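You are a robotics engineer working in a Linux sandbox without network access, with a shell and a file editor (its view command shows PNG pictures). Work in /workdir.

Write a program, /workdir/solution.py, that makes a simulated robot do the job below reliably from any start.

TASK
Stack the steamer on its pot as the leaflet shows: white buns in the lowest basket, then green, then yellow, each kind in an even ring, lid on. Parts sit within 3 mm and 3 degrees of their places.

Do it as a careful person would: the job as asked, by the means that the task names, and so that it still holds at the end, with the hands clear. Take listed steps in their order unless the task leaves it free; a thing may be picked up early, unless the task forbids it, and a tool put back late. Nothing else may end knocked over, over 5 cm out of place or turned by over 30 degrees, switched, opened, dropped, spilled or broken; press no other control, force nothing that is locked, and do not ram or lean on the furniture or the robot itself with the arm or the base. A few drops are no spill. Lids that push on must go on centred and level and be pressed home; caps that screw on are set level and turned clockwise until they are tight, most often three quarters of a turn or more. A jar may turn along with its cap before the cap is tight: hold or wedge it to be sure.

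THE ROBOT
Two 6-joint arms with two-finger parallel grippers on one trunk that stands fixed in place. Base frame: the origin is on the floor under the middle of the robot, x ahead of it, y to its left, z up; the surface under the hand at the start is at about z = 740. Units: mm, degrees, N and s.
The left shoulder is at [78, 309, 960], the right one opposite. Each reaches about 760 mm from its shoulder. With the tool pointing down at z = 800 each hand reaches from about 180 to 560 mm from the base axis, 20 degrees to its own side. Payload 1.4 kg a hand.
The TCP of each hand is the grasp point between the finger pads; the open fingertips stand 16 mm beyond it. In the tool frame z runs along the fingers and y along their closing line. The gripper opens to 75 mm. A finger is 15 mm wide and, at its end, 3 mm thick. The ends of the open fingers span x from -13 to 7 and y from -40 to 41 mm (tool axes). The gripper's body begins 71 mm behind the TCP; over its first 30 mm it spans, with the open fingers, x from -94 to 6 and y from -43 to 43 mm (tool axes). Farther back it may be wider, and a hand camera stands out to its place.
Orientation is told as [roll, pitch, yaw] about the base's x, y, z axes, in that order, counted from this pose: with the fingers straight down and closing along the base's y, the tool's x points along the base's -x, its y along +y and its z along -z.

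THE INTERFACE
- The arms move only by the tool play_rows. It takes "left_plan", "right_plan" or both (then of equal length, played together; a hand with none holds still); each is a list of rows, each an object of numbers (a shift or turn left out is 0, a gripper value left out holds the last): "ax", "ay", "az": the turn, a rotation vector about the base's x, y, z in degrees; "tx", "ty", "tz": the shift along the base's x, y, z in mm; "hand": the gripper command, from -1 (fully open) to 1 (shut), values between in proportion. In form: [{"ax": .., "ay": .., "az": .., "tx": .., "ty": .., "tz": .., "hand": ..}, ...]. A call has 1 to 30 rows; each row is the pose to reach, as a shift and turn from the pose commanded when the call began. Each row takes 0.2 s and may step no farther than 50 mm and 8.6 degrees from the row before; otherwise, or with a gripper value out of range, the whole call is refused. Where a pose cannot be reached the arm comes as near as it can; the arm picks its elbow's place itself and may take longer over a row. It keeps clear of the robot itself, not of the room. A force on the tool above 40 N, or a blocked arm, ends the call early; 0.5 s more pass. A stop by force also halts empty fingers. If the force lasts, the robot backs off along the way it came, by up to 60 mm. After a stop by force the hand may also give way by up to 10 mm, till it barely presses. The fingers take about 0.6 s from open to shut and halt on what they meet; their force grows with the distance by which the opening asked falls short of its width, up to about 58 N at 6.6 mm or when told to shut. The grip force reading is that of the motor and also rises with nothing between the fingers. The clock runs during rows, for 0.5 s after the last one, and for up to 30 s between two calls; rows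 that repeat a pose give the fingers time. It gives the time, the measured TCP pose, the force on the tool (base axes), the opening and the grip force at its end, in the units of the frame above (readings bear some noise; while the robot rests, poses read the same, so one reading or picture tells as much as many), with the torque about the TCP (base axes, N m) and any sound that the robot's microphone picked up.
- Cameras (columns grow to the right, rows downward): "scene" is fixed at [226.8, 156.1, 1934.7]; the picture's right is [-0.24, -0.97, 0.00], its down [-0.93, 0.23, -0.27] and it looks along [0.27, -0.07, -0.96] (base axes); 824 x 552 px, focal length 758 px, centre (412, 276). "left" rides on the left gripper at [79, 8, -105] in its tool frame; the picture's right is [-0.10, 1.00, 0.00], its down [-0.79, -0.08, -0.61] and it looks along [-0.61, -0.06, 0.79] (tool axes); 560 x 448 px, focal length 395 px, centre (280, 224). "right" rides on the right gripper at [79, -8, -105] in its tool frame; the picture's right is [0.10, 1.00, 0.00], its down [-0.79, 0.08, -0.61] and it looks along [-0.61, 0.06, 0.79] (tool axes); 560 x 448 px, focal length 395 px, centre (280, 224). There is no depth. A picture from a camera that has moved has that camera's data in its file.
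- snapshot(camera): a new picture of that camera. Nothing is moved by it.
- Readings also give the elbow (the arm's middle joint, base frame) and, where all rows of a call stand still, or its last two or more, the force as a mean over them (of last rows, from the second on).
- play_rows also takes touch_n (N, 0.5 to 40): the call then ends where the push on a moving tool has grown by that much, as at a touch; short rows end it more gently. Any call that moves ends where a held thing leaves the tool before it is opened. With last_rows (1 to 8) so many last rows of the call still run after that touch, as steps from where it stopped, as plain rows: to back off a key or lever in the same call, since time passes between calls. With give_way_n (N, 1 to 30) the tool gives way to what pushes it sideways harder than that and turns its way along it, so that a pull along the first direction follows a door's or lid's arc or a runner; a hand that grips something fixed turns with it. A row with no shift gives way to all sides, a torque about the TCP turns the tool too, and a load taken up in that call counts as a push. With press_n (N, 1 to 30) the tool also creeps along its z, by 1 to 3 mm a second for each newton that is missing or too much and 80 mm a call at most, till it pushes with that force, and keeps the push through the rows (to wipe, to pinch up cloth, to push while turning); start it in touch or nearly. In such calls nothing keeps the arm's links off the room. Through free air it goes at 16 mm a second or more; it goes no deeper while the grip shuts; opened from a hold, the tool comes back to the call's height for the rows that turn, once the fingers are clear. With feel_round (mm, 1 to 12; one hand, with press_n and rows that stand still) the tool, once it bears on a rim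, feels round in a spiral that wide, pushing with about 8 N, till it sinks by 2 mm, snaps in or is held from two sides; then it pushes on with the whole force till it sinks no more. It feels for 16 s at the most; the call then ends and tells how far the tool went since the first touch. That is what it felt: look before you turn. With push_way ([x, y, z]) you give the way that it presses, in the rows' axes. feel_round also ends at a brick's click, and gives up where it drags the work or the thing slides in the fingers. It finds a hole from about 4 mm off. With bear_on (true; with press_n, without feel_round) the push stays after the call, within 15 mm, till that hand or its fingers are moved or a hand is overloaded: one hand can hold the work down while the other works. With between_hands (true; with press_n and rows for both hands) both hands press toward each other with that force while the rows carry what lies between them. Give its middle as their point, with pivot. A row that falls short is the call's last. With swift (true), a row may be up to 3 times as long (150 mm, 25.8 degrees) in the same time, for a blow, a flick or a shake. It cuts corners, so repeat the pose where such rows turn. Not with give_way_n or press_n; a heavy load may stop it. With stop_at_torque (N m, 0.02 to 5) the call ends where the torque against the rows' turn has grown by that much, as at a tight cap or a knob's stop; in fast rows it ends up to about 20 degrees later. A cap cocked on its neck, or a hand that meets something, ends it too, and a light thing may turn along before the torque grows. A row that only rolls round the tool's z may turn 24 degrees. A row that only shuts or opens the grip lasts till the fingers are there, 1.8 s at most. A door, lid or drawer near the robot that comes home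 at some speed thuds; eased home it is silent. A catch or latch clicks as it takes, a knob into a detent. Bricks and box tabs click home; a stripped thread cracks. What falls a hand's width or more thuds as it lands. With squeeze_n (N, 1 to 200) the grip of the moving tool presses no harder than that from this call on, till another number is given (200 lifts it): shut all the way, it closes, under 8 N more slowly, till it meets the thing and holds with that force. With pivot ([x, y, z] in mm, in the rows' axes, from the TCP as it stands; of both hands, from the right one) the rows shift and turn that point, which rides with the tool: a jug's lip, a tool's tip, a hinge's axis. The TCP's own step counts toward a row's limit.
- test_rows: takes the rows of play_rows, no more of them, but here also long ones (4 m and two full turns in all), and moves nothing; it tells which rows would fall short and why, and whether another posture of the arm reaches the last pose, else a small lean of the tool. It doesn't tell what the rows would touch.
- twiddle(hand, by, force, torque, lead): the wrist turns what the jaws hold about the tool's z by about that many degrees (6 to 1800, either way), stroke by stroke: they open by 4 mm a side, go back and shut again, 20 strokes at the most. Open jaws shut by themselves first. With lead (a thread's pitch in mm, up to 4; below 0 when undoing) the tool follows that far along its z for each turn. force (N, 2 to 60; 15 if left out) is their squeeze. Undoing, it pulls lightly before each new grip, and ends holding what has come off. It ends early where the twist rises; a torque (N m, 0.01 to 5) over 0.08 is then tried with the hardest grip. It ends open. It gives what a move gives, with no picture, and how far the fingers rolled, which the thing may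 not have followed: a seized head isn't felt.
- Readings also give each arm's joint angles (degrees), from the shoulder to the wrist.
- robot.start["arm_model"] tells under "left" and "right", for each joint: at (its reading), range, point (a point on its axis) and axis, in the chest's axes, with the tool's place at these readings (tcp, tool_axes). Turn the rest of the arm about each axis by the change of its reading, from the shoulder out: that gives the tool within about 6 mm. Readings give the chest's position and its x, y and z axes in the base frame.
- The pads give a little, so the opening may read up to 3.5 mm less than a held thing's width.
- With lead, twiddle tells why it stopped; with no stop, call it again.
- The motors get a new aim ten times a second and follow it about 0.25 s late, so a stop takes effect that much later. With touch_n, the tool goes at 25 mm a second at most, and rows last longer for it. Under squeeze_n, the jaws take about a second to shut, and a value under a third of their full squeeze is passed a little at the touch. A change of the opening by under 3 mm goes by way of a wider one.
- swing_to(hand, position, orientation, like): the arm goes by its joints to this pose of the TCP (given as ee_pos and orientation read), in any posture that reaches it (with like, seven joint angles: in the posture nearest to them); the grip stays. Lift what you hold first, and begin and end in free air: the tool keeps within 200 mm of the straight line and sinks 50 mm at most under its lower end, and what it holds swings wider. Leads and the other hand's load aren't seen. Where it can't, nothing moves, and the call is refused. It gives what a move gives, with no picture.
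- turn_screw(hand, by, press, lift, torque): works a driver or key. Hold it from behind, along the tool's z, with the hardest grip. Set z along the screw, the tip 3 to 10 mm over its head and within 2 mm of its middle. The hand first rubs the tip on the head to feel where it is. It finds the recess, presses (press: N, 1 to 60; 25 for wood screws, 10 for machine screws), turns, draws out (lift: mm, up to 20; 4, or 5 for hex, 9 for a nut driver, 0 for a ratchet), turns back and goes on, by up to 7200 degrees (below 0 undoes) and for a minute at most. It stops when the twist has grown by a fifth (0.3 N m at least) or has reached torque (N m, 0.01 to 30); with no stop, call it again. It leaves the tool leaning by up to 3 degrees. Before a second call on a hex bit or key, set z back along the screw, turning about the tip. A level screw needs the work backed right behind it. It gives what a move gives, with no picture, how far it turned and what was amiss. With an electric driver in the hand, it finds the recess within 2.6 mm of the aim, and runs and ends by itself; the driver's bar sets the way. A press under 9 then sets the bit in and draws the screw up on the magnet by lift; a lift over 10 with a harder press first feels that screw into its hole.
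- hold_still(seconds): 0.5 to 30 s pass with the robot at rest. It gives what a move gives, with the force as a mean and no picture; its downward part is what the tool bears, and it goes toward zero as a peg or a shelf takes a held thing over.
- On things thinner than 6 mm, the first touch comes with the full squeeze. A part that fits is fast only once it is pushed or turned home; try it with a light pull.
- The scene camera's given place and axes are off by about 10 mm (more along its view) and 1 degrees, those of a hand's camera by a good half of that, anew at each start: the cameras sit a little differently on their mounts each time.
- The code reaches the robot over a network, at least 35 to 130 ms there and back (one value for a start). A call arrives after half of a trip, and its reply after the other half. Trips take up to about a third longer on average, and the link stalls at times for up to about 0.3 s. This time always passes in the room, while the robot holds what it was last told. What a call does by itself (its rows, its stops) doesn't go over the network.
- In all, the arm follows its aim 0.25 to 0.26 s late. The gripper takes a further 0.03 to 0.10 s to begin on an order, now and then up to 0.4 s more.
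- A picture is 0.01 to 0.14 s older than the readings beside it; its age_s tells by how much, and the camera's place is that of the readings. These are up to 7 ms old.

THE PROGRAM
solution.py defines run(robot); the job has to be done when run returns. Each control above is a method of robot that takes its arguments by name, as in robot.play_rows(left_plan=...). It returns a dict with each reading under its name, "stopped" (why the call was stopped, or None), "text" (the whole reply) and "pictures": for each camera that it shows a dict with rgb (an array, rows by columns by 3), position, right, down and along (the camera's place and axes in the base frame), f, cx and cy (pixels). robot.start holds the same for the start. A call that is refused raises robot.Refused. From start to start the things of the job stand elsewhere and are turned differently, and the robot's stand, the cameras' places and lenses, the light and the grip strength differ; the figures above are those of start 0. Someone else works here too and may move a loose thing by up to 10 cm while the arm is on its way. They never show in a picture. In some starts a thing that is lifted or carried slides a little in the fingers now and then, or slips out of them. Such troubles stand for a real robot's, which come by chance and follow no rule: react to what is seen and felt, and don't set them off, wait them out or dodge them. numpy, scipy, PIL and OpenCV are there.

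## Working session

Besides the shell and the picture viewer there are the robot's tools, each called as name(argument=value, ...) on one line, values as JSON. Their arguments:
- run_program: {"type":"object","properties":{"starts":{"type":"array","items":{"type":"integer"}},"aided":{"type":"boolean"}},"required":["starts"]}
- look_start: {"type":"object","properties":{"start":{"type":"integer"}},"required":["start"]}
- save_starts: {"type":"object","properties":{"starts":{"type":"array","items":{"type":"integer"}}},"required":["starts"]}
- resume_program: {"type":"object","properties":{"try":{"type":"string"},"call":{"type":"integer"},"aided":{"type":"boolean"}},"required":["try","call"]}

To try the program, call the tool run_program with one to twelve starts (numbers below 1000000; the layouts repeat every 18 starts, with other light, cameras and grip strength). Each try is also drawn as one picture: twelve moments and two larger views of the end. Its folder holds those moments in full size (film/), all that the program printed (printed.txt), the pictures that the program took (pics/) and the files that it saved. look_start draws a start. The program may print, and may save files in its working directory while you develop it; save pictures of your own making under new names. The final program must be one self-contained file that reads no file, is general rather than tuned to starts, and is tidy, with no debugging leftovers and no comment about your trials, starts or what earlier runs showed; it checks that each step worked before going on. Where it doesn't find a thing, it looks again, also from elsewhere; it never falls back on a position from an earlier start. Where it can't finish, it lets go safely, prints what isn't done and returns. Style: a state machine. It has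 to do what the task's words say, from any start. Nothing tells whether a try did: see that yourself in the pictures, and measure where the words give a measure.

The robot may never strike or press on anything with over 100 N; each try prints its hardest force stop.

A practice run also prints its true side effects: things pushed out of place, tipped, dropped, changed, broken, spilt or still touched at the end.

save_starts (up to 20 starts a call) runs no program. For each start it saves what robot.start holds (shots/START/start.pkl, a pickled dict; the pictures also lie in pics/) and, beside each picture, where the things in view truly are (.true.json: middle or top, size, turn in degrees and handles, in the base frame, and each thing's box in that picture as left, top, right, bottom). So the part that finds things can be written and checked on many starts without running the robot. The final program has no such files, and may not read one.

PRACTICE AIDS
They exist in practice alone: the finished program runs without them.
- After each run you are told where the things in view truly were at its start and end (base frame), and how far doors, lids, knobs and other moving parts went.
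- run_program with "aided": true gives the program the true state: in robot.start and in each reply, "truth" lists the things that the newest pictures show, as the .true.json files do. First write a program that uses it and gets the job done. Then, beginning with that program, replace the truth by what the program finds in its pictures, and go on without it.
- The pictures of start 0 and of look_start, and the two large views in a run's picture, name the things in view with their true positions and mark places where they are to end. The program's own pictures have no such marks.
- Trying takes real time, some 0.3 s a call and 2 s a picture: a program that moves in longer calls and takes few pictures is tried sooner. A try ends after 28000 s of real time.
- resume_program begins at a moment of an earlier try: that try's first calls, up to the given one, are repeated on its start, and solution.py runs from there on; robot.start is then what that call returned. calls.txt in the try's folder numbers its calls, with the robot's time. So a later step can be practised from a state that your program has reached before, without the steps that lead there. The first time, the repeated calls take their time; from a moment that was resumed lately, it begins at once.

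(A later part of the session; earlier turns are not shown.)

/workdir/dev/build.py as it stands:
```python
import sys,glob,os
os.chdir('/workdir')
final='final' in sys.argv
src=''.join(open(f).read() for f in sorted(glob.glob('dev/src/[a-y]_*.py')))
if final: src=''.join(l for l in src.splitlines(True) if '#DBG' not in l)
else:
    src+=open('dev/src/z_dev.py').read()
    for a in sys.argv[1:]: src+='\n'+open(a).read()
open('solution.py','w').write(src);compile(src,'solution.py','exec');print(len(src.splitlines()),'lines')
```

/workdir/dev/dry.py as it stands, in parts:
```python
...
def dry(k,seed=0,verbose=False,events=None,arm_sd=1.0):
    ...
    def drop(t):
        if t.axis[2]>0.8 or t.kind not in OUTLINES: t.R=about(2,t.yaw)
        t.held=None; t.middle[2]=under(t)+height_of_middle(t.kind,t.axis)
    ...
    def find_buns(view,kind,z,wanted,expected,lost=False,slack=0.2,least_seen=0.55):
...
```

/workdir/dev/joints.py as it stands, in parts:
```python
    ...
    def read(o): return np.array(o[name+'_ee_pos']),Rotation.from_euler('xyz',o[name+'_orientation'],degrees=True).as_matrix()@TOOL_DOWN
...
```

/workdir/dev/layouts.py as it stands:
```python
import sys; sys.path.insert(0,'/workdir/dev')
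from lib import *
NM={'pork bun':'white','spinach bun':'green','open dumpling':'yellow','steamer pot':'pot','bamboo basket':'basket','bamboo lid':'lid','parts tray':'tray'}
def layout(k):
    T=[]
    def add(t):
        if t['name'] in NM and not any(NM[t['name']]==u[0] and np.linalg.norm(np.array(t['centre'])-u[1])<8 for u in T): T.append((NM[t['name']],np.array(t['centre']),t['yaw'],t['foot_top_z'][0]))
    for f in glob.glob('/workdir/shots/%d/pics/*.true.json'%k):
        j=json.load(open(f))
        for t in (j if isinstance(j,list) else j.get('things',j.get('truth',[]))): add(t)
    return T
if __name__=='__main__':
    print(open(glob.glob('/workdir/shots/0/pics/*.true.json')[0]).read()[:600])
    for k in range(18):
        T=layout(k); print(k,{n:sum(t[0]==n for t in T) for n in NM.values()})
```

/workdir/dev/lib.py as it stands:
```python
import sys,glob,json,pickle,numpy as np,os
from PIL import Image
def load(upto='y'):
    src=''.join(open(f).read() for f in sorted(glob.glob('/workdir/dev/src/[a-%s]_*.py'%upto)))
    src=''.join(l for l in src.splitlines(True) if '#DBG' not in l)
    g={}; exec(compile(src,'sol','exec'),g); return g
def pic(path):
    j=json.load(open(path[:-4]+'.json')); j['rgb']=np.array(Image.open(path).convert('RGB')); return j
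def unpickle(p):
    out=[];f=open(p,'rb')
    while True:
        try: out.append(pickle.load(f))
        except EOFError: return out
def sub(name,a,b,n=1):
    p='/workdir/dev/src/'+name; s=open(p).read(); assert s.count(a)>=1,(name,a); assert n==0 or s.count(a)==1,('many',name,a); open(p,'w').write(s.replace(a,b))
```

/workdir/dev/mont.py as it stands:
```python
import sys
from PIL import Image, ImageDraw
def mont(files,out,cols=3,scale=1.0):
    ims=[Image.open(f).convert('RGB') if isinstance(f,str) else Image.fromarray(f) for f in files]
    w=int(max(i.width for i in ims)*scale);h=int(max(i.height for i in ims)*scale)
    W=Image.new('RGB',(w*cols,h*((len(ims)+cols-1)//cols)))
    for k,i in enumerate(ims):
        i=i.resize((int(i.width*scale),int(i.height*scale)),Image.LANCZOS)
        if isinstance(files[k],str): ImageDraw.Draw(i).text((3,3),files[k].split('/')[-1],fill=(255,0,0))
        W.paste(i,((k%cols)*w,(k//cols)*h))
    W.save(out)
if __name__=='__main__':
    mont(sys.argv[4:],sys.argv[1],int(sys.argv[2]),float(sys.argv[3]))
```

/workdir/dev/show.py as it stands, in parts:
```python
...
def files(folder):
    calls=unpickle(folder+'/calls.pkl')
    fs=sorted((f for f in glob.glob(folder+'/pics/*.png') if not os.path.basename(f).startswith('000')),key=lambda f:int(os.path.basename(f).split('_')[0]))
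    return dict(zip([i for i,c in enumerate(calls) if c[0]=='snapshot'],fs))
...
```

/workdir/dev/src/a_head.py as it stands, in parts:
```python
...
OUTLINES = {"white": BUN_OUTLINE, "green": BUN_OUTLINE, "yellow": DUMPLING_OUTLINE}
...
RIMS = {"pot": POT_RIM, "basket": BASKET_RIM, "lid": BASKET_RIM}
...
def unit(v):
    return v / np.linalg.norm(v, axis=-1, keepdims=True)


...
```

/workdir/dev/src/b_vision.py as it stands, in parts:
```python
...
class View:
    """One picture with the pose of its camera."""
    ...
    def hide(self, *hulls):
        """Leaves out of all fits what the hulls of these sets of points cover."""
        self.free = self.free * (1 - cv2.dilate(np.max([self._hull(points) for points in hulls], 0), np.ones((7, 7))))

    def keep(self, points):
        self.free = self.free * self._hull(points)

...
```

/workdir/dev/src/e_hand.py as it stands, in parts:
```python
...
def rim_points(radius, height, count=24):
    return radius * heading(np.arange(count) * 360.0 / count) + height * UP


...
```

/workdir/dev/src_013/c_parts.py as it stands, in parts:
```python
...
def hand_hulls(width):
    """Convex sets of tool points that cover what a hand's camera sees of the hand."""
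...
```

```bash
cd /workdir && (timeout 500 python3 dev/dry.py 0 1 e v > /tmp/d0.txt 2>&1 &  timeout 500 python3 dev/dry.py 3 1 e v > /tmp/d3.txt 2>&1; wait); grep -E "CHOSEN|TROUBLE|TOUCH|EVENT|moved" /tmp/d0.txt | cut -c1-150 | sed -n 9,40p; echo; grep -E "CHOSEN|TROUBLE|TOUCH|EVENT" /tmp/d3.txt | cut -c1-120 | sed -n 1,200p | awk '{ $2=""; print }' | head -100
```

```text
[177 291] EVENT drop basket [646.  57. 794.] False
[178 292] TROUBLE the part slipped out 
[182 299] CHOSEN left basket [572.  333.2 798. ] tool (0 20 0) goal [511.3 126.8 909. ] -0.6795943399261867
[208 338] CHOSEN right green [ 400.7 -170.2  757.1] tool (18 5 -0) goal [292. -64. 753.] None
[225 364] CHOSEN left green [292. -64. 753.] tool (-30 10 0) goal [480.6 149.6 878.8] None
[243 393] EVENT move green [ 476. -294.  753.]
[244 394] CHOSEN left green [ 346.  -330.5  752.9] tool (-60 53 -7) goal [480.2 104.6 878.9] None
[263 425] CHOSEN left green [ 559.  -143.9  757. ] tool (-42 48 -0) goal [523.5 162.9 878.9] None
[265 430] EVENT move green [ 559. -168.  757.]
[266 431]    moved green [ 559.  -143.9  757. ] [ 554.3 -181.9  756.8]
[273 454] EVENT move green [ 589. -204.  757.]
[273 454] CHOSEN left green [ 554.2 -181.6  756.9] tool (-48 53 0) goal [523.5 162.9 878.9] None
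[277 464]    moved green [ 554.2 -181.6  756.9] [ 584.3 -217.9  757.3]
[284 482] CHOSEN right green [ 584.7 -217.8  757.3] tool (6 15 -0) goal [292. -64. 753.] None
[301 507] CHOSEN left green [292. -64. 753.] tool (-54 45 0) goal [523.5 162.9 878.9] None
[304 515]    moved green [ 516.9 -371.2  753. ] [ 469.8 -306.7  752.8]
[326 553] CHOSEN right green [ 469.9 -306.8  752.7] tool (0 5 0) goal [292. -64. 753.] None
[343 578] CHOSEN left green [292. -64. 753.] tool (-138 40 0) goal [522.7  90.4 878.9] None
[364 616] CHOSEN right green [ 590.9 -311.7  753. ] tool (0 15 0) goal [292. -64. 753.] None
[381 644] CHOSEN left green [292. -64. 753.] tool (-138 30 0) goal [549.5 126.4 878.9] None
[401 678] TROUBLE the next part is not found or cannot be gripped 
[405 682] TROUBLE the next part is not found or cannot be gripped 
[409 687] TROUBLE the next part is not found or cannot be gripped 
[413 691] TROUBLE the next part is not found or cannot be gripped 
[417 695] TROUBLE the next part is not found or cannot be gripped 

[28  CHOSEN left basket [347.2 299.9 798. ] tool (-30 20 0) goal [463.9 88.8 862. ] 0.045454413665517515
[58  CHOSEN left white [398.9 -54.1 756.8] tool (-48 10 -0) goal [433.1 111.2 832.2] None
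[77  CHOSEN left white [ 430.3 -302.4 757.4] tool (-48 57 -7) goal [433.4 66. 832. ] None
[96  CHOSEN left white [ 591.3 -166.4 753.1] tool (-42 55 0) goal [475.9 125.1 831.9] None
[115  CHOSEN left white [256.2 -99.1 753.3] tool (-96 45 7) goal [476. 52.5 832. ] None
[134  CHOSEN left white [312.1 150.2 752.8] tool (-114 30 0) goal [502.3 88.9 832. ] None
[152  EVENT move yellow [ 463. -118. 757.]
[153  CHOSEN left basket [339. 465.9 797.9] tool (6 20 0) goal [464.1 88.8 909. ] 0.0784155048883038
[178  CHOSEN left green [291. 39.3 753. ] tool (-48 10 -0) goal [433.1 111.2 879.2] None
[197  CHOSEN left green [ 488.1 -220.3 757.3] tool (-42 50 -7) goal [433.2 66.5 879. ] None
[206  EVENT drop green [476. -39. 758.] True
[207  TROUBLE the part slipped out
[225  CHOSEN left green [ 327.8 -234.8 756.8] tool (-66 45 0) goal [433.1 66.5 879. ] None
[245  CHOSEN right green [ 546. -269.4 757. ] tool (78 10 0) goal [308. -64. 757.] None
[262  CHOSEN left green [308. -64. 757.] tool (-60 45 -0) goal [475.9 125.1 879. ] None
[282  CHOSEN right green [ 602. -252.5 753. ] tool (6 30 0) goal [308. -64. 757.] None
[291  EVENT drop green [ 544. -183. 757.] False
[292  TROUBLE the part slipped out
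[299  EVENT move green [ 579. -257. 753.]
[309  CHOSEN right green [ 578.8 -258.4 753. ] tool (6 15 -0) goal [308. -64. 757.] None
[318  EVENT drop green [ 541. -188. 757.] False
[319  TROUBLE the part slipped out
[343  CHOSEN left green [ 541.2 -189. 756.9] tool (-48 55 0) goal [475.9 52.6 879.1] None
[364  CHOSEN right green [477. -39.9 758. ] tool (78 30 -7) goal [308. -64. 757.] None
[389  CHOSEN right green [307.2 -64.8 757.5] tool (115 -34 3) goal [308. -64. 757.] None
[398  EVENT drop green [308. -63. 758.] True
[399  TROUBLE the part slipped out
[413  CHOSEN right green [308.4 -63.9 757.5] tool (121 -34 4) goal [308. -64. 757.] None
[436  CHOSEN right green [308.1 -63.5 761.6] tool (99 -34 -3) goal [308. -64. 757.] None
[459  CHOSEN right green [307.3 -63.5 761.9] tool (-62 -39 5) goal [308. -64. 757.] None
[482  CHOSEN right green [307.9 -64. 761.5] tool (-72 -39 -1) goal [308. -64. 757.] None
[505  CHOSEN right green [307.9 -63.4 761.8] tool (-76 -39 -6) goal [308. -64. 757.] None
[528  CHOSEN right green [309.5 -64.3 759. ] tool (-70 -39 -4) goal [308. -64. 757.] None
[551  CHOSEN right green [309. -65.8 759. ] tool (-76 -39 -5) goal [308. -64. 757.] None
[574  CHOSEN right green [308.9 -65.1 761.5] tool (-56 -39 6) goal [308. -64. 757.] None
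[597  CHOSEN right green [308.4 -64.1 759.1] tool (-72 -39 -0) goal [308. -64. 757.] None
[620  CHOSEN right green [308.7 -66.4 758.9] tool (-66 -39 2) goal [308. -64. 757.] None
[643  CHOSEN right green [307.7 -64.9 761.7] tool (-62 -39 5) goal [308. -64. 757.] None
[666  CHOSEN right green [308.3 -64.3 759. ] tool (-72 -39 -2) goal [308. -64. 757.] None
[668  EVENT move green [ 378. -105. 762.]
[672  TROUBLE the part was not where it had been seen
[689  CHOSEN right green [ 376.8 -104.8 761.3] tool (102 51 23) goal [308. -64. 757.] None
[713  CHOSEN right green [307.8 -64.9 759. ] tool (116 -34 -2) goal [308. -64. 757.] None
[736  CHOSEN right green [308.8 -65.6 758.9] tool (-72 -39 0) goal [308. -64. 757.] None
[759  CHOSEN right green [309.3 -65.9 758.7] tool (-66 -39 2) goal [308. -64. 757.] None
[782  CHOSEN right green [309.1 -66.3 758.8] tool (-76 -39 -5) goal [308. -64. 757.] None
[801  EVENT move yellow [ 359. -262. 757.]
[805  CHOSEN right green [309. -65.6 758.6] tool (-66 -39 1) goal [308. -64. 757.] None
[828  EVENT move yellow [ 398. -246. 757.]
[828  CHOSEN right green [308.3 -65.8 758.8] tool (-76 -39 -6) goal [308. -64. 757.] None
[830  EVENT move green [354. -71. 762.]
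[834  TROUBLE the part was not where it had been seen
[873  CHOSEN right green [353.7 -69.6 761.2] tool (-60 -37 -0) goal [308. -64. 757.] None
[896  CHOSEN right green [308.7 -64.4 758.9] tool (-66 -39 1) goal [308. -64. 757.] None
[905  EVENT drop green [290. -82. 758.] True
[906  TROUBLE the part slipped out
[919  CHOSEN left green [288.9 -79.8 757.2] tool (-157 -9 -9) goal [308. -64. 757.] None
[941  CHOSEN right green [309.3 -65.9 758.8] tool (-84 -39 -2) goal [308. -64. 757.] None
[963  CHOSEN left green [307.2 -63.6 756.4] tool (-60 30 0) goal [502.8 89.3 878.3] None
[972  EVENT drop green [308. -66. 757.] False
[973  TROUBLE the part slipped out
[998  CHOSEN left green [307.5 -64.6 756.1] tool (-60 30 0) goal [502.8 89.3 878.4] None
[1017  CHOSEN left basket [516.8 308.9 797.6] tool (0 20 0) goal [464.7 89.9 955.4] -0.7560210139945494
[1057  EVENT move yellow [ 221. -294. 753.]
[1059  CHOSEN left yellow [202.6 38.6 751.9] tool (0 -10 0) goal [308. -64. 757.] None
[1068  EVENT drop yellow [309. -66. 759.] True
[1069  TROUBLE the part slipped out
[1071  CHOSEN right yellow [ 462.3 -118. 756. ] tool (24 10 0) goal [308. -64. 757.] None
[1088  CHOSEN left yellow [308. -64. 757.] tool (-60 15 -0) goal [429.9 90.3 925.4] None
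[1097  EVENT drop yellow [285. -26. 761.] True
[1098  TROUBLE the part slipped out
[1100  CHOSEN right yellow [525.8 -52.3 756.7] tool (6 15 -0) goal [308. -64. 757.] None
[1106  TROUBLE the part was not where it had been seen
[1132  EVENT move yellow [ 253. -386. 753.]
[1151  CHOSEN right yellow [ 410.5 -202.5 756.2] tool (72 61 0) goal [484. 288. 757.] None
[1157  TROUBLE the part was not where it had been seen
[1158  CHOSEN right yellow [ 395.3 -245.1 756.1] tool (72 59 0) goal [484. 288. 757.] None
[1177  CHOSEN left yellow [484. 288. 757.] tool (-6 15 0) goal [430.1 90.4 925.3] None
[1186  EVENT drop yellow [480. 289. 757.] False
[1187  TROUBLE the part slipped out
[1196  CHOSEN left yellow [484.4 288.7 756.8] tool (-6 15 0) goal [430.1 90.5 925.3] None
[1216  CHOSEN right yellow [ 248.9 -383.4 752.6] tool (-24 -10 0) goal [ 308. -160. 757.] None
[1233  CHOSEN left yellow [ 308. -160. 757.] tool (-66 40 0) goal [465.3 124.8 925.3] None
[1254  CHOSEN right yellow [308.3 -64.3 758.9] tool (-65 -31 -3) goal [484. 288. 757.] None
[1278  CHOSEN left yellow [484.2 287.9 756.9] tool (-6 35 -0) goal [464.3 55.2 925.3] None
[1298  CHOSEN right yellow [285.4 -23.6 760.1] tool (0 5 0) goal [308. -64. 757.] None
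[1307  EVENT drop yellow [286. -28. 761.] True
[1308  TROUBLE the part slipped out
[1322  CHOSEN right yellow [286.6 -26.1 760.6] tool (56 54 18) goal [308. -64. 757.] None
[1345  CHOSEN right yellow [307.5 -64.3 757.8] tool (152 -24 11) goal [308. -64. 757.] None
[1368  CHOSEN left yellow [307.9 -65.3 756.9] tool (-60 30 0) goal [499.6 89.6 925.3] None
[1377  EVENT drop yellow [413. -15. 761.] True
[1378  TROUBLE the part slipped out
[1402  CHOSEN right yellow [413.5 -13.9 759.9] tool (-13 55 4) goal [308. -64. 757.] None
[1425  CHOSEN right yellow [307.7 -63.8 757.9] tool (141 -29 7) goal [340. -64. 757.] None
[1435  EVENT drop yellow [312. -98. 757.] False
[1437  TROUBLE the part slipped out
[1447  EVENT move lid [434. 422. 768.]
[1450  CHOSEN left yellow [311.4 -96. 756.8] tool (-60 30 0) goal [499.6 89.6 925.3] None
[1469  CHOSEN left lid [509.7 466.2 767.6] tool (87 30 10) goal [464.7 90.1 972.3] -0.7776382923995533
```

```bash
cd /workdir && sed -i 's/if t.axis\[2\]>0.8 or/if t.axis[2]>0.62 or/' dev/dry.py && cat > dev/t24.py <<'E'
"""old against new bun detection on recorded views"""
import sys; sys.path.insert(0,'/workdir/dev')
from show import *
src=''.join(open(f).read() for f in sorted(glob.glob('/workdir/dev/src_013/[a-c]_*.py'))); O={}; exec(''.join(l for l in src.splitlines(True) if '#DBG' not in l),O)
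tot=np.zeros(4,int); D=[]; S=[]
for run in sys.argv[1:]:
    Vs=unpickle(run+'/views.pkl'); F=files(run)
    for V in Vs[:10]+Vs[10::3]:
        v=View(pic(F[V['call']]),V['grey']); v.position,v.axes=V['position'],V['axes']
        v.hide(*[V['pose'][0]+h@V['pose'][1].T for h in hand_hulls(V['width'])])
        if V['hold']: continue
        top=[t for t in V['things'] if t[4]]
        rims=[t[1] for t in V['things'] if t[0] in RIMS]
        jobs=[(k,742,lambda p:130<p[0]<800 and np.linalg.norm(p-v.position)<650 and all(np.hypot(*(p-r)[:2])>70 for r in rims),0.2,0.55) for k in OUTLINES]
        if top and top[0][0]=='basket':
            m=top[0][1]; jobs.append((['white','green','yellow'][int(round((m[2]-862)/47))],m[2]-43,lambda p:np.hypot(*(p-m)[:2])<64,0.1,0.4))
        for k,z,w,sl,ls in jobs:
            if sl==0.1: v.keep(m+rim_points(65,0,48))
            a=O['find_buns'](v,k,z,w,[],sl,ls); b=find_buns(v,k,z,w,[],False,sl,ls)
            for x in a:
                y=[y for y in b if np.linalg.norm(np.cross(y.origin-x.origin,unit(x.origin-v.position)))<6]
                if y: tot[0]+=1; D.append(np.linalg.norm(np.cross(y[0].origin-x.origin,unit(x.origin-v.position)))); S.append((x.support,y[0].support))
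                else: tot[1]+=1; print('only old',run,V['call'],k,x.origin.round(),round(x.support,2),round(x.seen,2))
            for y in b:
                if not any(np.linalg.norm(np.cross(y.origin-x.origin,unit(x.origin-v.position)))<6 for x in a): tot[2]+=1; print('only new',run,V['call'],k,y.origin.round(),round(y.support,2),round(y.seen,2))
print(tot,np.percentile(D,[50,90,99]).round(2),np.percentile(S,[5,25,50],axis=0).round(2).T)
E
(python3 dev/t24.py runs/012_start7 runs/013_start19 runs/011_start4 > /tmp/d1.txt 2>&1 & python3 dev/t24.py runs/013_start20 runs/013_start26 runs/011_start6 runs/011_start11 > /tmp/d2.txt 2>&1; wait); cat /tmp/d1.txt /tmp/d2.txt | cut -c1-150
```

```text
only new runs/012_start7 10 green [405. -96. 762.] 0.97 0.59
only new runs/012_start7 15 white [ 580. -265.  753.] 0.97 0.55
only new runs/013_start19 10 white [ 397. -103.  753.] 0.81 0.55
only old runs/011_start4 193 yellow [ 242. -342.  764.] 0.71 0.68
[234   1   3   0] [0.08 0.28 1.49] [[0.71 0.86 0.93]
 [0.71 0.84 0.91]]
only old runs/013_start20 465 white [449. 254. 828.] 0.56 0.89
only new runs/013_start20 475 white [444. 253. 844.] 0.6 1.0
only new runs/013_start20 556 white [444. 210. 832.] 0.83 0.52
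only new runs/013_start26 188 yellow [268. -75. 758.] 1.0 0.64
only new runs/013_start26 397 yellow [272. -74. 756.] 0.57 1.0
only new runs/011_start6 8 yellow [652. -38. 752.] 0.68 1.0
only new runs/011_start6 10 yellow [652. -35. 746.] 0.85 1.0
only new runs/011_start6 19 yellow [649. -37. 753.] 0.74 1.0
only new runs/011_start6 139 yellow [656. -46. 742.] 0.84 1.0
only old runs/011_start6 173 yellow [299. -14. 753.] 0.61 0.55
only new runs/011_start6 586 yellow [654. -35. 754.] 0.61 1.0
only old runs/011_start11 12 white [591. -28. 751.] 0.61 1.0
only new runs/011_start11 591 yellow [ 600. -189.  751.] 0.62 1.0
[648   3  10   0] [0.06 0.22 1.28] [[0.66 0.82 0.93]
 [0.66 0.83 0.93]]
```

```bash
cd /workdir && python3 dev/build.py
```

```text
2273 lines
```

run_program(starts=[38,39,40,41,44,45,46,48,50,51,52,53], aided=true)

```text
start 38: the program ran to its end; ended at 1439 s after 910 calls; force stops 0; side effects: none; picture: runs/015_start38/film.png
truly, at the start (base frame, mm): steamer pot middle [474.0, 233.0, 777.0], turned -92.0 degrees; bamboo basket middle [343.0, 432.0, 771.0], turned -89.0 degrees; pork bun middle [254.0, -27.0, 754.0], turned -74.0 degrees; pork bun middle [440.0, -287.0, 754.0], turned 50.0 degrees; pork bun middle [411.0, 86.0, 758.0], turned -141.0 degrees; pork bun middle [711.0, 18.0, 754.0], turned 73.0 degrees; pork bun middle [597.0, 40.0, 754.0], turned 47.0 degrees; bamboo basket middle [341.0, 598.0, 771.0], turned -64.0 degrees; spinach bun middle [403.0, 21.0, 758.0], turned 150.0 degrees; spinach bun middle [513.0, -42.0, 758.0], turned -50.0 degrees; spinach bun middle [314.0, 173.0, 754.0], turned 104.0 degrees; spinach bun middle [470.0, 69.0, 758.0], turned 173.0 degrees; spinach bun middle [308.0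, 87.0, 758.0], turned 27.0 degrees; bamboo basket middle [509.0, 434.0, 771.0], turned -39.0 degrees; open dumpling middle [376.0, -37.0, 759.0], turned -129.0 degrees; open dumpling middle [322.0, 30.0, 759.0], turned -88.0 degrees
truly, at the end (base frame, mm): steamer pot middle [474.0, 233.0, 777.0], turned -92.0 degrees; bamboo basket middle [474.0, 232.0, 835.0], turned -93.0 degrees; bamboo basket middle [475.0, 233.0, 882.0], turned -92.0 degrees; bamboo basket middle [474.0, 232.0, 929.0], turned -92.0 degrees; bamboo lid middle [474.0, 231.0, 975.0], turned -92.0 degrees; parts tray middle [425.0, 516.0, 746.0], turned -89.0 degrees
The steamer is stacked and filled.

start 39: the program ran to its end; ended at 1642 s after 961 calls; force stops 0; side effects: none; picture: runs/015_start39/film.png
truly, at the start (base frame, mm): steamer pot middle [463.0, 90.0, 777.0], turned -90.0 degrees; bamboo basket middle [346.0, 301.0, 771.0], turned -87.0 degrees; pork bun middle [398.0, -53.0, 758.0], turned 103.0 degrees; pork bun middle [591.0, -166.0, 754.0], turned -160.0 degrees; pork bun middle [430.0, -301.0, 758.0], turned 70.0 degrees; pork bun middle [256.0, -98.0, 754.0], turned 32.0 degrees; pork bun middle [311.0, 151.0, 754.0], turned -96.0 degrees; bamboo basket middle [337.0, 467.0, 771.0], turned -62.0 degrees; spinach bun middle [328.0, -234.0, 758.0], turned 6.0 degrees; spinach bun middle [602.0, -251.0, 754.0], turned -104.0 degrees; spinach bun middle [290.0, 40.0, 754.0], turned -89.0 degrees; spinach bun middle [546.0, -268.0, 758.0], turned 162.0 degrees; spinach bun middle [488.0, -219.0, 758.0], turned -165.0 degrees; bamboo basket middle [512.0, 310.0, 771.0], turned -37.0 degrees; open dumpling middle [413.0, -203.0, 759.0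], turned -3.0 degrees; open dumpling middle [526.0, -51.0, 759.0], turned -30.0 degrees
truly, at the end (base frame, mm): steamer pot middle [464.0, 90.0, 777.0], turned -90.0 degrees; bamboo basket middle [465.0, 90.0, 835.0], turned -91.0 degrees; bamboo basket middle [464.0, 89.0, 882.0], turned -91.0 degrees; spinach bun middle [433.0, 65.0, 880.0], turned 54.0 degrees; spinach bun middle [478.0, 52.0, 880.0], turned -54.0 degrees; spinach bun middle [431.0, 111.0, 880.0], turned -80.0 degrees; spinach bun middle [480.0, 123.0, 880.0], turned -53.0 degrees; spinach bun middle [499.0, 89.0, 884.0], turned -76.0 degrees; bamboo basket middle [512.0, 310.0, 771.0], turned -37.0 degrees; open dumpling middle [413.0, -203.0, 759.0], turned -3.0 degrees; open dumpling middle [526.0, -51.0, 759.0], turned -30.0 degrees; open dumpling middle [254.0, -196.0, 755.0], turned -47.0 degrees; open dumpling middle [382.0, -136.0, 759.0], turned -37.0 degrees; bamboo lid middle [503.0, 476.0, 770.0], turned -87.0 degrees; parts tray middle [423.0, -171.0, 746.0], turned -90.0 degrees
Not done: the green buns, the basket for the yellow buns, the yellow buns, the lid. Last trouble: the arm was stopped on its way.

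start 40: the program ran to its end; ended at 1578 s after 912 calls; force stops 0; side effects: none; picture: runs/015_start40/film.png
truly, at the start (base frame, mm): steamer pot middle [430.0, 28.0, 777.0], turned -90.0 degrees; bamboo basket middle [285.0, 257.0, 771.0], turned -95.0 degrees; pork bun middle [552.0, -141.0, 754.0], turned 143.0 degrees; pork bun middle [375.0, -267.0, 758.0], turned -178.0 degrees; pork bun middle [353.0, -178.0, 758.0], turned 94.0 degrees; pork bun middle [481.0, -351.0, 758.0], turned 172.0 degrees; pork bun middle [292.0, -145.0, 758.0], turned 91.0 degrees; bamboo basket middle [298.0, 422.0, 771.0], turned -70.0 degrees; spinach bun middle [681.0, -190.0, 754.0], turned 163.0 degrees; spinach bun middle [282.0, -240.0, 758.0], turned 102.0 degrees; spinach bun middle [420.0, -207.0, 758.0], turned -30.0 degrees; spinach bun middle [422.0, -514.0, 754.0], turned 80.0 degrees; spinach bun middle [499.0, -277.0, 758.0], turned 73.0 degrees; bamboo basket middle [451.0, 244.0, 771.0], turned -45.0 degrees; open dumpling middle [207.0, -3.0, 755.0], turned 1.0 degrees; open dumpling middle [251.0, -350.0, 759.0], turned 103.0 degrees
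truly, at the end (base frame, mm): steamer pot middle [430.0, 25.0, 777.0], turned -87.0 degrees; bamboo basket middle [430.0, 24.0, 835.0], turned -87.0 degrees; bamboo basket middle [430.0, 22.0, 882.0], turned -87.0 degrees; bamboo basket middle [429.0, 22.0, 929.0], turned -87.0 degrees; bamboo lid middle [429.0, 21.0, 975.0], turned 92.0 degrees; parts tray middle [374.0, 333.0, 746.0], turned -95.0 degrees; parts tray middle [373.0, -221.0, 746.0], turned -90.0 degrees
The steamer is stacked and filled.

start 41: the program ran to its end; ended at 2705 s after 1552 calls; force stops 0; side effects: none; picture: runs/015_start41/film.png
truly, at the start (base frame, mm): steamer pot middle [483.0, 32.0, 777.0], turned -91.0 degrees; bamboo basket middle [406.0, 223.0, 771.0], turned -85.0 degrees; pork bun middle [328.0, -53.0, 754.0], turned -73.0 degrees; pork bun middle [583.0, -248.0, 758.0], turned 61.0 degrees; pork bun middle [332.0, -407.0, 754.0], turned 124.0 degrees; pork bun middle [594.0, -165.0, 758.0], turned -30.0 degrees; pork bun middle [440.0, -332.0, 758.0], turned 32.0 degrees; bamboo basket middle [392.0, 388.0, 771.0], turned -60.0 degrees; spinach bun middle [498.0, -390.0, 754.0], turned 98.0 degrees; spinach bun middle [297.0, -295.0, 754.0], turned 178.0 degrees; spinach bun middle [325.0, 20.0, 754.0], turned -90.0 degrees; spinach bun middle [603.0, -334.0, 758.0], turned 108.0 degrees; spinach bun middle [360.0, -311.0, 758.0], turned 174.0 degrees; bamboo basket middle [571.0, 237.0, 771.0], turned -35.0 degrees; open dumpling middle [412.0, -410.0, 755.0], turned -64.0 degrees; open dumpling middle [383.0, -259.0, 759.0], turned 146.0 degrees
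truly, at the end (base frame, mm): steamer pot middle [483.0, 32.0, 777.0], turned -91.0 degrees; bamboo basket middle [482.0, 31.0, 882.0], turned -92.0 degrees; bamboo basket middle [483.0, 31.0, 835.0], turned -91.0 degrees; spinach bun middle [491.0, -4.0, 880.0], turned -131.0 degrees; spinach bun middle [451.0, 54.0, 880.0], turned -135.0 degrees; spinach bun middle [521.0, 30.0, 880.0], turned -106.0 degrees; spinach bun middle [450.0, 8.0, 880.0], turned 105.0 degrees; bamboo basket middle [481.0, 31.0, 929.0], turned -89.0 degrees; open dumpling middle [516.0, 31.0, 928.0], turned -24.0 degrees; open dumpling middle [483.0, 66.0, 928.0], turned -85.0 degrees; open dumpling middle [448.0, 30.0, 928.0], turned -107.0 degrees; open dumpling middle [482.0, -4.0, 928.0], turned 124.0 degrees; bamboo lid middle [480.0, 291.0, 770.0], turned -27.0 degrees; parts tray middle [481.0, 312.0, 746.0], turned -85.0 degrees; parts tray middle [473.0, -221.0, 746.0], turned -90.0 degrees
Not done: the yellow buns, the lid. Last trouble: the part was not where it had been seen.

start 44: the program ran to its end; ended at 1736 s after 895 calls; force stops 0; side effects: none; picture: runs/015_start44/film.png
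truly, at the start (base frame, mm): steamer pot middle [398.0, 232.0, 777.0], turned -89.0 degrees; bamboo basket middle [294.0, 448.0, 771.0], turned -88.0 degrees; pork bun middle [316.0, -188.0, 754.0], turned 127.0 degrees; pork bun middle [473.0, -90.0, 758.0], turned 121.0 degrees; pork bun middle [321.0, 1.0, 758.0], turned -170.0 degrees; pork bun middle [376.0, -151.0, 758.0], turned 149.0 degrees; bamboo basket middle [288.0, 614.0, 771.0], turned -63.0 degrees; spinach bun middle [205.0, 96.0, 754.0], turned -145.0 degrees; spinach bun middle [208.0, 166.0, 754.0], turned 109.0 degrees; spinach bun middle [552.0, 46.0, 754.0], turned 156.0 degrees; spinach bun middle [345.0, -52.0, 758.0], turned 18.0 degrees; spinach bun middle [329.0, 108.0, 758.0], turned 134.0 degrees; bamboo basket middle [460.0, 454.0, 771.0], turned -38.0 degrees; open dumpling middle [246.0, -147.0, 759.0], turned -166.0 degrees; open dumpling middle [230.0, 222.0, 755.0], turned 164.0 degrees; open dumpling middle [556.0, -24.0, 755.0], turned -40.0 degrees
truly, at the end (base frame, mm): steamer pot middle [398.0, 232.0, 777.0], turned -89.0 degrees; bamboo basket middle [398.0, 232.0, 835.0], turned -90.0 degrees; pork bun middle [367.0, 254.0, 833.0], turned 33.0 degrees; pork bun middle [182.0, -69.0, 754.0], turned -42.0 degrees; pork bun middle [368.0, 210.0, 833.0], turned 85.0 degrees; pork bun middle [411.0, 195.0, 833.0], turned -135.0 degrees; pork bun middle [411.0, 269.0, 833.0], turned -97.0 degrees; bamboo basket middle [288.0, 614.0, 771.0], turned -63.0 degrees; spinach bun middle [205.0, 96.0, 754.0], turned -145.0 degrees; spinach bun middle [208.0, 166.0, 754.0], turned 109.0 degrees; spinach bun middle [552.0, 46.0, 754.0], turned 156.0 degrees; spinach bun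 middle [345.0, -52.0, 758.0], turned 18.0 degrees; spinach bun middle [329.0, 108.0, 758.0], turned 134.0 degrees; bamboo basket middle [460.0, 454.0, 771.0], turned -38.0 degrees; open dumpling middle [246.0, -147.0, 759.0], turned -166.0 degrees; open dumpling middle [230.0, 222.0, 755.0], turned 164.0 degrees
Not done: the white buns, the basket for the green buns, the green buns, the basket for the yellow buns, the yellow buns, the lid. Last trouble: the part was not where it had been seen.

start 45: the program ran to its end; ended at 1107 s after 717 calls; force stops 0; side effects: none; picture: runs/015_start45/film.png
truly, at the start (base frame, mm): steamer pot middle [463.0, 140.0, 777.0], turned -90.0 degrees; bamboo basket middle [336.0, 353.0, 771.0], turned -91.0 degrees; pork bun middle [301.0, 72.0, 754.0], turned -71.0 degrees; pork bun middle [316.0, -131.0, 758.0], turned -116.0 degrees; pork bun middle [292.0, 131.0, 754.0], turned 21.0 degrees; pork bun middle [435.0, -310.0, 754.0], turned 126.0 degrees; pork bun middle [321.0, -9.0, 758.0], turned -165.0 degrees; bamboo basket middle [321.0, 511.0, 771.0], turned -1.0 degrees; spinach bun middle [254.0, -3.0, 754.0], turned -13.0 degrees; spinach bun middle [376.0, -39.0, 758.0], turned -180.0 degrees; spinach bun middle [283.0, 209.0, 754.0], turned -68.0 degrees; spinach bun middle [650.0, -171.0, 754.0], turned -55.0 degrees; spinach bun middle [251.0, -227.0, 754.0], turned 48.0 degrees; bamboo basket middle [502.0, 350.0, 771.0], turned -41.0 degrees; open dumpling middle [554.0, -242.0, 759.0], turned -64.0 degrees; open dumpling middle [469.0, -167.0, 759.0], turned 86.0 degrees
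truly, at the end (base frame, mm): steamer pot middle [463.0, 140.0, 777.0], turned -90.0 degrees; bamboo basket middle [463.0, 140.0, 835.0], turned -90.0 degrees; bamboo basket middle [462.0, 140.0, 882.0], turned -90.0 degrees; bamboo basket middle [462.0, 139.0, 929.0], turned -90.0 degrees; bamboo lid middle [462.0, 141.0, 975.0], turned -91.0 degrees; parts tray middle [420.0, 435.0, 746.0], turned -91.0 degrees; parts tray middle [423.0, -121.0, 746.0], turned -90.0 degrees
The steamer is stacked and filled.

start 46: the program ran to its end; ended at 1455 s after 919 calls; force stops 0; side effects: none; picture: runs/015_start46/film.png
truly, at the start (base frame, mm): steamer pot middle [513.0, 190.0, 777.0], turned -90.0 degrees; bamboo basket middle [391.0, 408.0, 771.0], turned -93.0 degrees; pork bun middle [557.0, -21.0, 758.0], turned 100.0 degrees; pork bun middle [385.0, -106.0, 758.0], turned 120.0 degrees; pork bun middle [324.0, 154.0, 754.0], turned -97.0 degrees; pork bun middle [504.0, -78.0, 758.0], turned -79.0 degrees; pork bun middle [656.0, 66.0, 754.0], turned 174.0 degrees; bamboo basket middle [401.0, 574.0, 771.0], turned -68.0 degrees; spinach bun middle [343.0, -29.0, 758.0], turned -156.0 degrees; spinach bun middle [442.0, -238.0, 754.0], turned 67.0 degrees; spinach bun middle [305.0, 44.0, 754.0], turned -142.0 degrees; spinach bun middle [660.0, -59.0, 754.0], turned -97.0 degrees; spinach bun middle [442.0, 13.0, 758.0], turned -31.0 degrees; bamboo basket middle [557.0, 399.0, 771.0], turned -43.0 degrees; open dumpling middle [358.0, -258.0, 755.0], turned -136.0 degrees; open dumpling middle [335.0, 251.0, 755.0], turned 142.0 degrees
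truly, at the end (base frame, mm): steamer pot middle [513.0, 190.0, 777.0], turned -90.0 degrees; bamboo basket middle [513.0, 189.0, 835.0], turned -91.0 degrees; bamboo basket middle [513.0, 189.0, 882.0], turned -91.0 degrees; bamboo basket middle [513.0, 188.0, 929.0], turned -91.0 degrees; bamboo lid middle [513.0, 188.0, 975.0], turned -91.0 degrees; parts tray middle [479.0, 486.0, 746.0], turned -93.0 degrees
The steamer is stacked and filled.

start 48: the program ran to its end; ended at 2600 s after 1493 calls; force stops 0; side effects: none; picture: runs/015_start48/film.png
truly, at the start (base frame, mm): steamer pot middle [513.0, 90.0, 777.0], turned -90.0 degrees; bamboo basket middle [406.0, 293.0, 771.0], turned -87.0 degrees; pork bun middle [380.0, -275.0, 758.0], turned -78.0 degrees; pork bun middle [454.0, -359.0, 754.0], turned -21.0 degrees; pork bun middle [354.0, 30.0, 754.0], turned 155.0 degrees; pork bun middle [282.0, -105.0, 754.0], turned -115.0 degrees; pork bun middle [598.0, -104.0, 758.0], turned 83.0 degrees; bamboo basket middle [398.0, 459.0, 771.0], turned -62.0 degrees; spinach bun middle [422.0, -101.0, 758.0], turned 76.0 degrees; spinach bun middle [539.0, -286.0, 758.0], turned -73.0 degrees; spinach bun middle [282.0, 123.0, 754.0], turned -153.0 degrees; spinach bun middle [553.0, -41.0, 758.0], turned -5.0 degrees; spinach bun middle [488.0, -76.0, 758.0], turned 179.0 degrees; bamboo basket middle [572.0, 301.0, 771.0], turned -37.0 degrees; open dumpling middle [296.0, 31.0, 755.0], turned -123.0 degrees; open dumpling middle [465.0, -271.0, 759.0], turned 59.0 degrees
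truly, at the end (base frame, mm): steamer pot middle [531.0, 112.0, 777.0], turned -84.0 degrees; bamboo basket middle [532.0, 113.0, 835.0], turned -84.0 degrees; bamboo basket middle [531.0, 113.0, 882.0], turned -82.0 degrees; spinach bun middle [547.0, 78.0, 880.0], turned 105.0 degrees; spinach bun middle [496.0, 131.0, 880.0], turned 14.0 degrees; spinach bun middle [538.0, 150.0, 880.0], turned -105.0 degrees; spinach bun middle [503.0, 88.0, 880.0], turned -112.0 degrees; spinach bun middle [567.0, 118.0, 880.0], turned -32.0 degrees; bamboo basket middle [531.0, 113.0, 929.0], turned -83.0 degrees; open dumpling middle [496.0, 110.0, 928.0], turned -64.0 degrees; open dumpling middle [359.0, 16.0, 755.0], turned 156.0 degrees; open dumpling middle [527.0, 148.0, 928.0], turned -53.0 degrees; open dumpling middle [330.0, 623.0, 755.0], turned 170.0 degrees; bamboo lid middle [478.0, 369.0, 770.0], turned -14.0 degrees; parts tray middle [485.0, 380.0, 746.0], turned -87.0 degrees; parts tray middle [471.0, -167.0, 746.0], turned -89.0 degrees
Not done: the yellow buns, the lid. Last trouble: a bun was not where it had been seen.

start 50: the program ran to its end; ended at 1617 s after 985 calls; force stops 0; side effects: none; picture: runs/015_start50/film.png
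truly, at the start (base frame, mm): steamer pot middle [487.0, 82.0, 777.0], turned -89.0 degrees; bamboo basket middle [350.0, 288.0, 771.0], turned -91.0 degrees; pork bun middle [321.0, 148.0, 754.0], turned 113.0 degrees; pork bun middle [500.0, -350.0, 754.0], turned 71.0 degrees; pork bun middle [375.0, -356.0, 754.0], turned 178.0 degrees; pork bun middle [522.0, -253.0, 758.0], turned 90.0 degrees; pork bun middle [282.0, 65.0, 754.0], turned 98.0 degrees; bamboo basket middle [353.0, 454.0, 771.0], turned -66.0 degrees; spinach bun middle [293.0, -283.0, 758.0], turned 30.0 degrees; spinach bun middle [547.0, -161.0, 758.0], turned -116.0 degrees; spinach bun middle [463.0, -106.0, 758.0], turned 10.0 degrees; spinach bun middle [592.0, -80.0, 754.0], turned -128.0 degrees; spinach bun middle [254.0, -184.0, 754.0], turned 100.0 degrees; bamboo basket middle [516.0, 285.0, 771.0], turned -41.0 degrees; open dumpling middle [251.0, -49.0, 755.0], turned 67.0 degrees; open dumpling middle [427.0, -273.0, 759.0], turned 98.0 degrees
truly, at the end (base frame, mm): steamer pot middle [487.0, 82.0, 777.0], turned -89.0 degrees; bamboo basket middle [486.0, 82.0, 835.0], turned -90.0 degrees; bamboo basket middle [486.0, 82.0, 882.0], turned -89.0 degrees; bamboo basket middle [486.0, 80.0, 929.0], turned -89.0 degrees; bamboo lid middle [486.0, 80.0, 975.0], turned -89.0 degrees; parts tray middle [434.0, 369.0, 746.0], turned -91.0 degrees; parts tray middle [423.0, -171.0, 746.0], turned -90.0 degrees
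The steamer is stacked and filled.

start 51: the program ran to its end; ended at 1643 s after 1062 calls; force stops 0; side effects: none; picture: runs/015_start51/film.png
truly, at the start (base frame, mm): steamer pot middle [513.0, 190.0, 777.0], turned -90.0 degrees; bamboo basket middle [395.0, 402.0, 771.0], turned -89.0 degrees; pork bun middle [589.0, -64.0, 758.0], turned -44.0 degrees; pork bun middle [601.0, -158.0, 758.0], turned 102.0 degrees; pork bun middle [332.0, 140.0, 754.0], turned -43.0 degrees; pork bun middle [517.0, -116.0, 758.0], turned -54.0 degrees; pork bun middle [588.0, 55.0, 758.0], turned 16.0 degrees; bamboo basket middle [392.0, 568.0, 771.0], turned -64.0 degrees; spinach bun middle [528.0, -254.0, 754.0], turned -179.0 degrees; spinach bun middle [419.0, -65.0, 758.0], turned -144.0 degrees; spinach bun middle [663.0, -132.0, 754.0], turned 101.0 degrees; spinach bun middle [282.0, 9.0, 754.0], turned 51.0 degrees; spinach bun middle [297.0, -139.0, 754.0], turned 81.0 degrees; bamboo basket middle [561.0, 405.0, 771.0], turned -39.0 degrees; open dumpling middle [410.0, 11.0, 759.0], turned 65.0 degrees; open dumpling middle [342.0, 211.0, 755.0], turned -68.0 degrees
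truly, at the end (base frame, mm): steamer pot middle [513.0, 190.0, 777.0], turned -90.0 degrees; bamboo basket middle [513.0, 189.0, 835.0], turned -91.0 degrees; bamboo basket middle [513.0, 187.0, 882.0], turned -90.0 degrees; bamboo basket middle [512.0, 187.0, 929.0], turned -90.0 degrees; open dumpling middle [388.0, 16.0, 759.0], turned 51.0 degrees; open dumpling middle [384.0, 561.0, 759.0], turned -72.0 degrees; open dumpling middle [295.0, 680.0, 755.0], turned -151.0 degrees; open dumpling middle [478.0, 187.0, 928.0], turned 78.0 degrees; bamboo lid middle [465.0, 433.0, 770.0], turned -6.0 degrees; parts tray middle [476.0, 486.0, 746.0], turned -89.0 degrees
Not done: the yellow buns, the lid. Last trouble: the part does not get down to its place.

start 52: the program ran to its end; ended at 1281 s after 712 calls; force stops 0; side effects: none; picture: runs/015_start52/film.png
truly, at the start (base frame, mm): steamer pot middle [513.0, 90.0, 777.0], turned -90.0 degrees; bamboo basket middle [384.0, 291.0, 771.0], turned -89.0 degrees; pork bun middle [435.0, -129.0, 758.0], turned -42.0 degrees; pork bun middle [340.0, -361.0, 754.0], turned -142.0 degrees; pork bun middle [506.0, -100.0, 758.0], turned -113.0 degrees; pork bun middle [444.0, -281.0, 758.0], turned -91.0 degrees; pork bun middle [649.0, -90.0, 754.0], turned 169.0 degrees; bamboo basket middle [383.0, 457.0, 771.0], turned -64.0 degrees; spinach bun middle [328.0, 83.0, 754.0], turned -56.0 degrees; spinach bun middle [540.0, -452.0, 754.0], turned 148.0 degrees; spinach bun middle [387.0, -278.0, 758.0], turned 44.0 degrees; spinach bun middle [751.0, -192.0, 754.0], turned -45.0 degrees; spinach bun middle [561.0, -54.0, 758.0], turned -87.0 degrees; bamboo basket middle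 [550.0, 292.0, 771.0], turned -39.0 degrees; open dumpling middle [651.0, -327.0, 755.0], turned -126.0 degrees; open dumpling middle [545.0, -212.0, 759.0], turned -65.0 degrees
truly, at the end (base frame, mm): steamer pot middle [513.0, 90.0, 777.0], turned -90.0 degrees; bamboo basket middle [513.0, 89.0, 835.0], turned -91.0 degrees; pork bun middle [552.0, 90.0, 833.0], turned -70.0 degrees; bamboo basket middle [513.0, 90.0, 882.0], turned -91.0 degrees; spinach bun middle [483.0, 111.0, 880.0], turned -53.0 degrees; spinach bun middle [525.0, 53.0, 880.0], turned -104.0 degrees; spinach bun middle [482.0, 67.0, 880.0], turned 3.0 degrees; spinach bun middle [770.0, -193.0, 754.0], turned -24.0 degrees; spinach bun middle [527.0, 127.0, 880.0], turned -26.0 degrees; bamboo basket middle [550.0, 292.0, 771.0], turned -39.0 degrees; open dumpling middle [651.0, -327.0, 755.0], turned -126.0 degrees; open dumpling middle [545.0, -212.0, 759.0], turned -65.0 degrees; open dumpling middle [298.0, -84.0, 755.0], turned -27.0 degrees; open dumpling middle [463.0, -193.0, 759.0], turned -40.0 degrees; bamboo lid middle [549.0, 458.0, 770.0], turned -89.0 degrees; parts tray middle [467.0, 375.0, 746.0], turned -89.0 degrees
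Not done: the green buns, the basket for the yellow buns, the yellow buns, the lid. Last trouble: the next part is not found or cannot be gripped.

start 53: the program ran to its end; ended at 958 s after 599 calls; force stops 0; side effects: none; picture: runs/015_start53/film.png
truly, at the start (base frame, mm): steamer pot middle [463.0, 240.0, 777.0], turned -90.0 degrees; bamboo basket middle [349.0, 466.0, 771.0], turned -95.0 degrees; pork bun middle [305.0, 251.0, 754.0], turned -150.0 degrees; pork bun middle [596.0, -124.0, 754.0], turned 129.0 degrees; pork bun middle [599.0, -48.0, 754.0], turned -140.0 degrees; pork bun middle [388.0, -111.0, 758.0], turned -23.0 degrees; pork bun middle [255.0, 178.0, 754.0], turned -153.0 degrees; bamboo basket middle [363.0, 632.0, 771.0], turned -70.0 degrees; spinach bun middle [250.0, 67.0, 754.0], turned 85.0 degrees; spinach bun middle [453.0, 14.0, 758.0], turned -73.0 degrees; spinach bun middle [513.0, 32.0, 758.0], turned -12.0 degrees; spinach bun middle [311.0, -151.0, 758.0], turned -61.0 degrees; spinach bun middle [468.0, -205.0, 754.0], turned 80.0 degrees; bamboo basket middle [515.0, 453.0, 771.0], turned -45.0 degrees; open dumpling middle [397.0, 24.0, 759.0], turned 90.0 degrees; open dumpling middle [611.0, 64.0, 755.0], turned 97.0 degrees
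truly, at the end (base frame, mm): steamer pot middle [463.0, 240.0, 777.0], turned -90.0 degrees; bamboo basket middle [464.0, 239.0, 835.0], turned -92.0 degrees; bamboo basket middle [464.0, 241.0, 882.0], turned -90.0 degrees; bamboo basket middle [464.0, 240.0, 929.0], turned -90.0 degrees; bamboo lid middle [464.0, 241.0, 975.0], turned -90.0 degrees; parts tray middle [439.0, 542.0, 746.0], turned -95.0 degrees
The steamer is stacked and filled.
```

```bash
cd /workdir && for s in 38 39 40 41 44 45 46 48 50 51 52 53; do echo "== $s: takes $(grep -c CHOSEN runs/015_start$s/debug.txt) examine $(grep -c 'STATE examine' runs/015_start$s/debug.txt) search $(grep -c 'STATE search' runs/015_start$s/debug.txt) sounds $(grep -c SOUND runs/015_start$s/debug.txt)"; grep TROUBLE runs/015_start$s/debug.txt | sed -E 's/^\[([0-9]+) [^]]*\] TROUBLE (.*)/\2|\1/' | awk -F'|' '{a[$1]=a[$1]" "$2} END{for(k in a) print "   ",k,a[k]}' | cut -c1-200; done; python3 dev/place.py runs/015_start* 2>&1 | tail -20 | cut -c1-200
```

```text
== 38: takes 37 examine 4 search 3 sounds 0
    a bun was not where it had been seen   410
    the next part is not found or cannot be gripped   378
    the part was not where it had been seen   68 183 202 286 377 852
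    the hand does not get to the part   176 195 370
== 39: takes 31 examine 6 search 17 sounds 0
    a bun was not where it had been seen   108
    a bun does not show in the basket   805
    the arm was stopped on its way   354 929 932 934 936 938 940 942 944 946 948 950 952 954 956 958 960
    the part does not sit in the rim   62 292
    the stack is not in its place   380
    the part does not get down to its place   717
    the part was not where it had been seen   682 694 701
== 40: takes 39 examine 6 search 0 sounds 0
    no clear way for the arm   692 693
    the arm was stopped on its way   688 691
    the part does not sit true on the stack   583
    the part was not where it had been seen   148 200
    the hand does not get to the part   663
== 41: takes 66 examine 19 search 4 sounds 0
    a bun was not where it had been seen   102 485 794 1040 1051
    list.remove(x): x not in list Traceback (most recent call last):  860 1007 1320
    the part was not where it had been seen   120 228 309 698 737 915 1000 1014 1250 1279 1340
    the part does not sit true on the stack   61 730 1312
    the hand does not get to the part   749
== 44: takes 33 examine 18 search 8 sounds 0
    a bun was not where it had been seen   309 503 652 668 805
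    the next part is not found or cannot be gripped   255 290 518 861
    the arm was stopped on its way   493
    the part was not where it had been seen   113 120 247 254 282 289 338 510 517 572 758 765 832 839 886 893
== 45: takes 27 examine 2 search 1 sounds 0
    the part is not in the hand   640
    the part does not sit true on the stack   680
    the part was not where it had been seen   100
== 46: takes 39 examine 4 search 0 sounds 0
    the part does not get down to its place   639 648 657 666 675 684 693 702
    the part was not where it had been seen   528 559 587 594 819 852 879 886
== 48: takes 66 examine 19 search 4 sounds 0
    a bun was not where it had been seen   187 1119 1420
    the next part is not found or cannot be gripped   1325
    no clear way for the arm   375 377
    list.remove(x): x not in list Traceback (most recent call last):  1273
    the part does not get down to its place   972
    the part is not in the hand   373
    the part does not sit true on the stack   1264
    the part was not where it had been seen   599 727 734 943 950 990 997 1234 1292 1317 1324 1332 1339 1397
    the hand does not get to the part   486
== 50: takes 37 examine 7 search 2 sounds 0
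    list.remove(x): x not in list Traceback (most recent call last):  739
    the part does not sit true on the stack   728
    the part was not where it had been seen   81 134 547
== 51: takes 30 examine 3 search 2 sounds 0
    a bun was not where it had been seen   143 656
    the part does not get down to its place   884 891 898 906 914 922 930 938 946 954 962 970 978 986 994 1002 1010 1018 1026 1034 1042 1050 1058
    list.remove(x): x not in list Traceback (most recent call last):  815
    the part does not sit true on the stack   581 612 804
== 52: takes 20 examine 7 search 6 sounds 0
    the next part is not found or cannot be gripped   552 629 656 683 710
    the part is not in the hand   485
    the part was not where it had been seen   274
    the part does not sit true on the stack   64
== 53: takes 23 examine 4 search 0 sounds 0
    a bun was not where it had been seen   170
Traceback (most recent call last):
  File "/workdir/dev/place.py", line 8, in <module>
    F='runs/'+run; VV=unpickle(F+'/views.pkl'); L=open(F+'/debug.txt').read().splitlines()
                      ~~~~~~~~^^^^^^^^^^^^^^^^
  File "/workdir/dev/lib.py", line 10, in unpickle
    out=[];f=open(p,'rb')
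             ~~~~^^^^^^^^
FileNotFoundError: [Errno 2] No such file or directory: 'runs/runs/015_start38/views.pkl'
```

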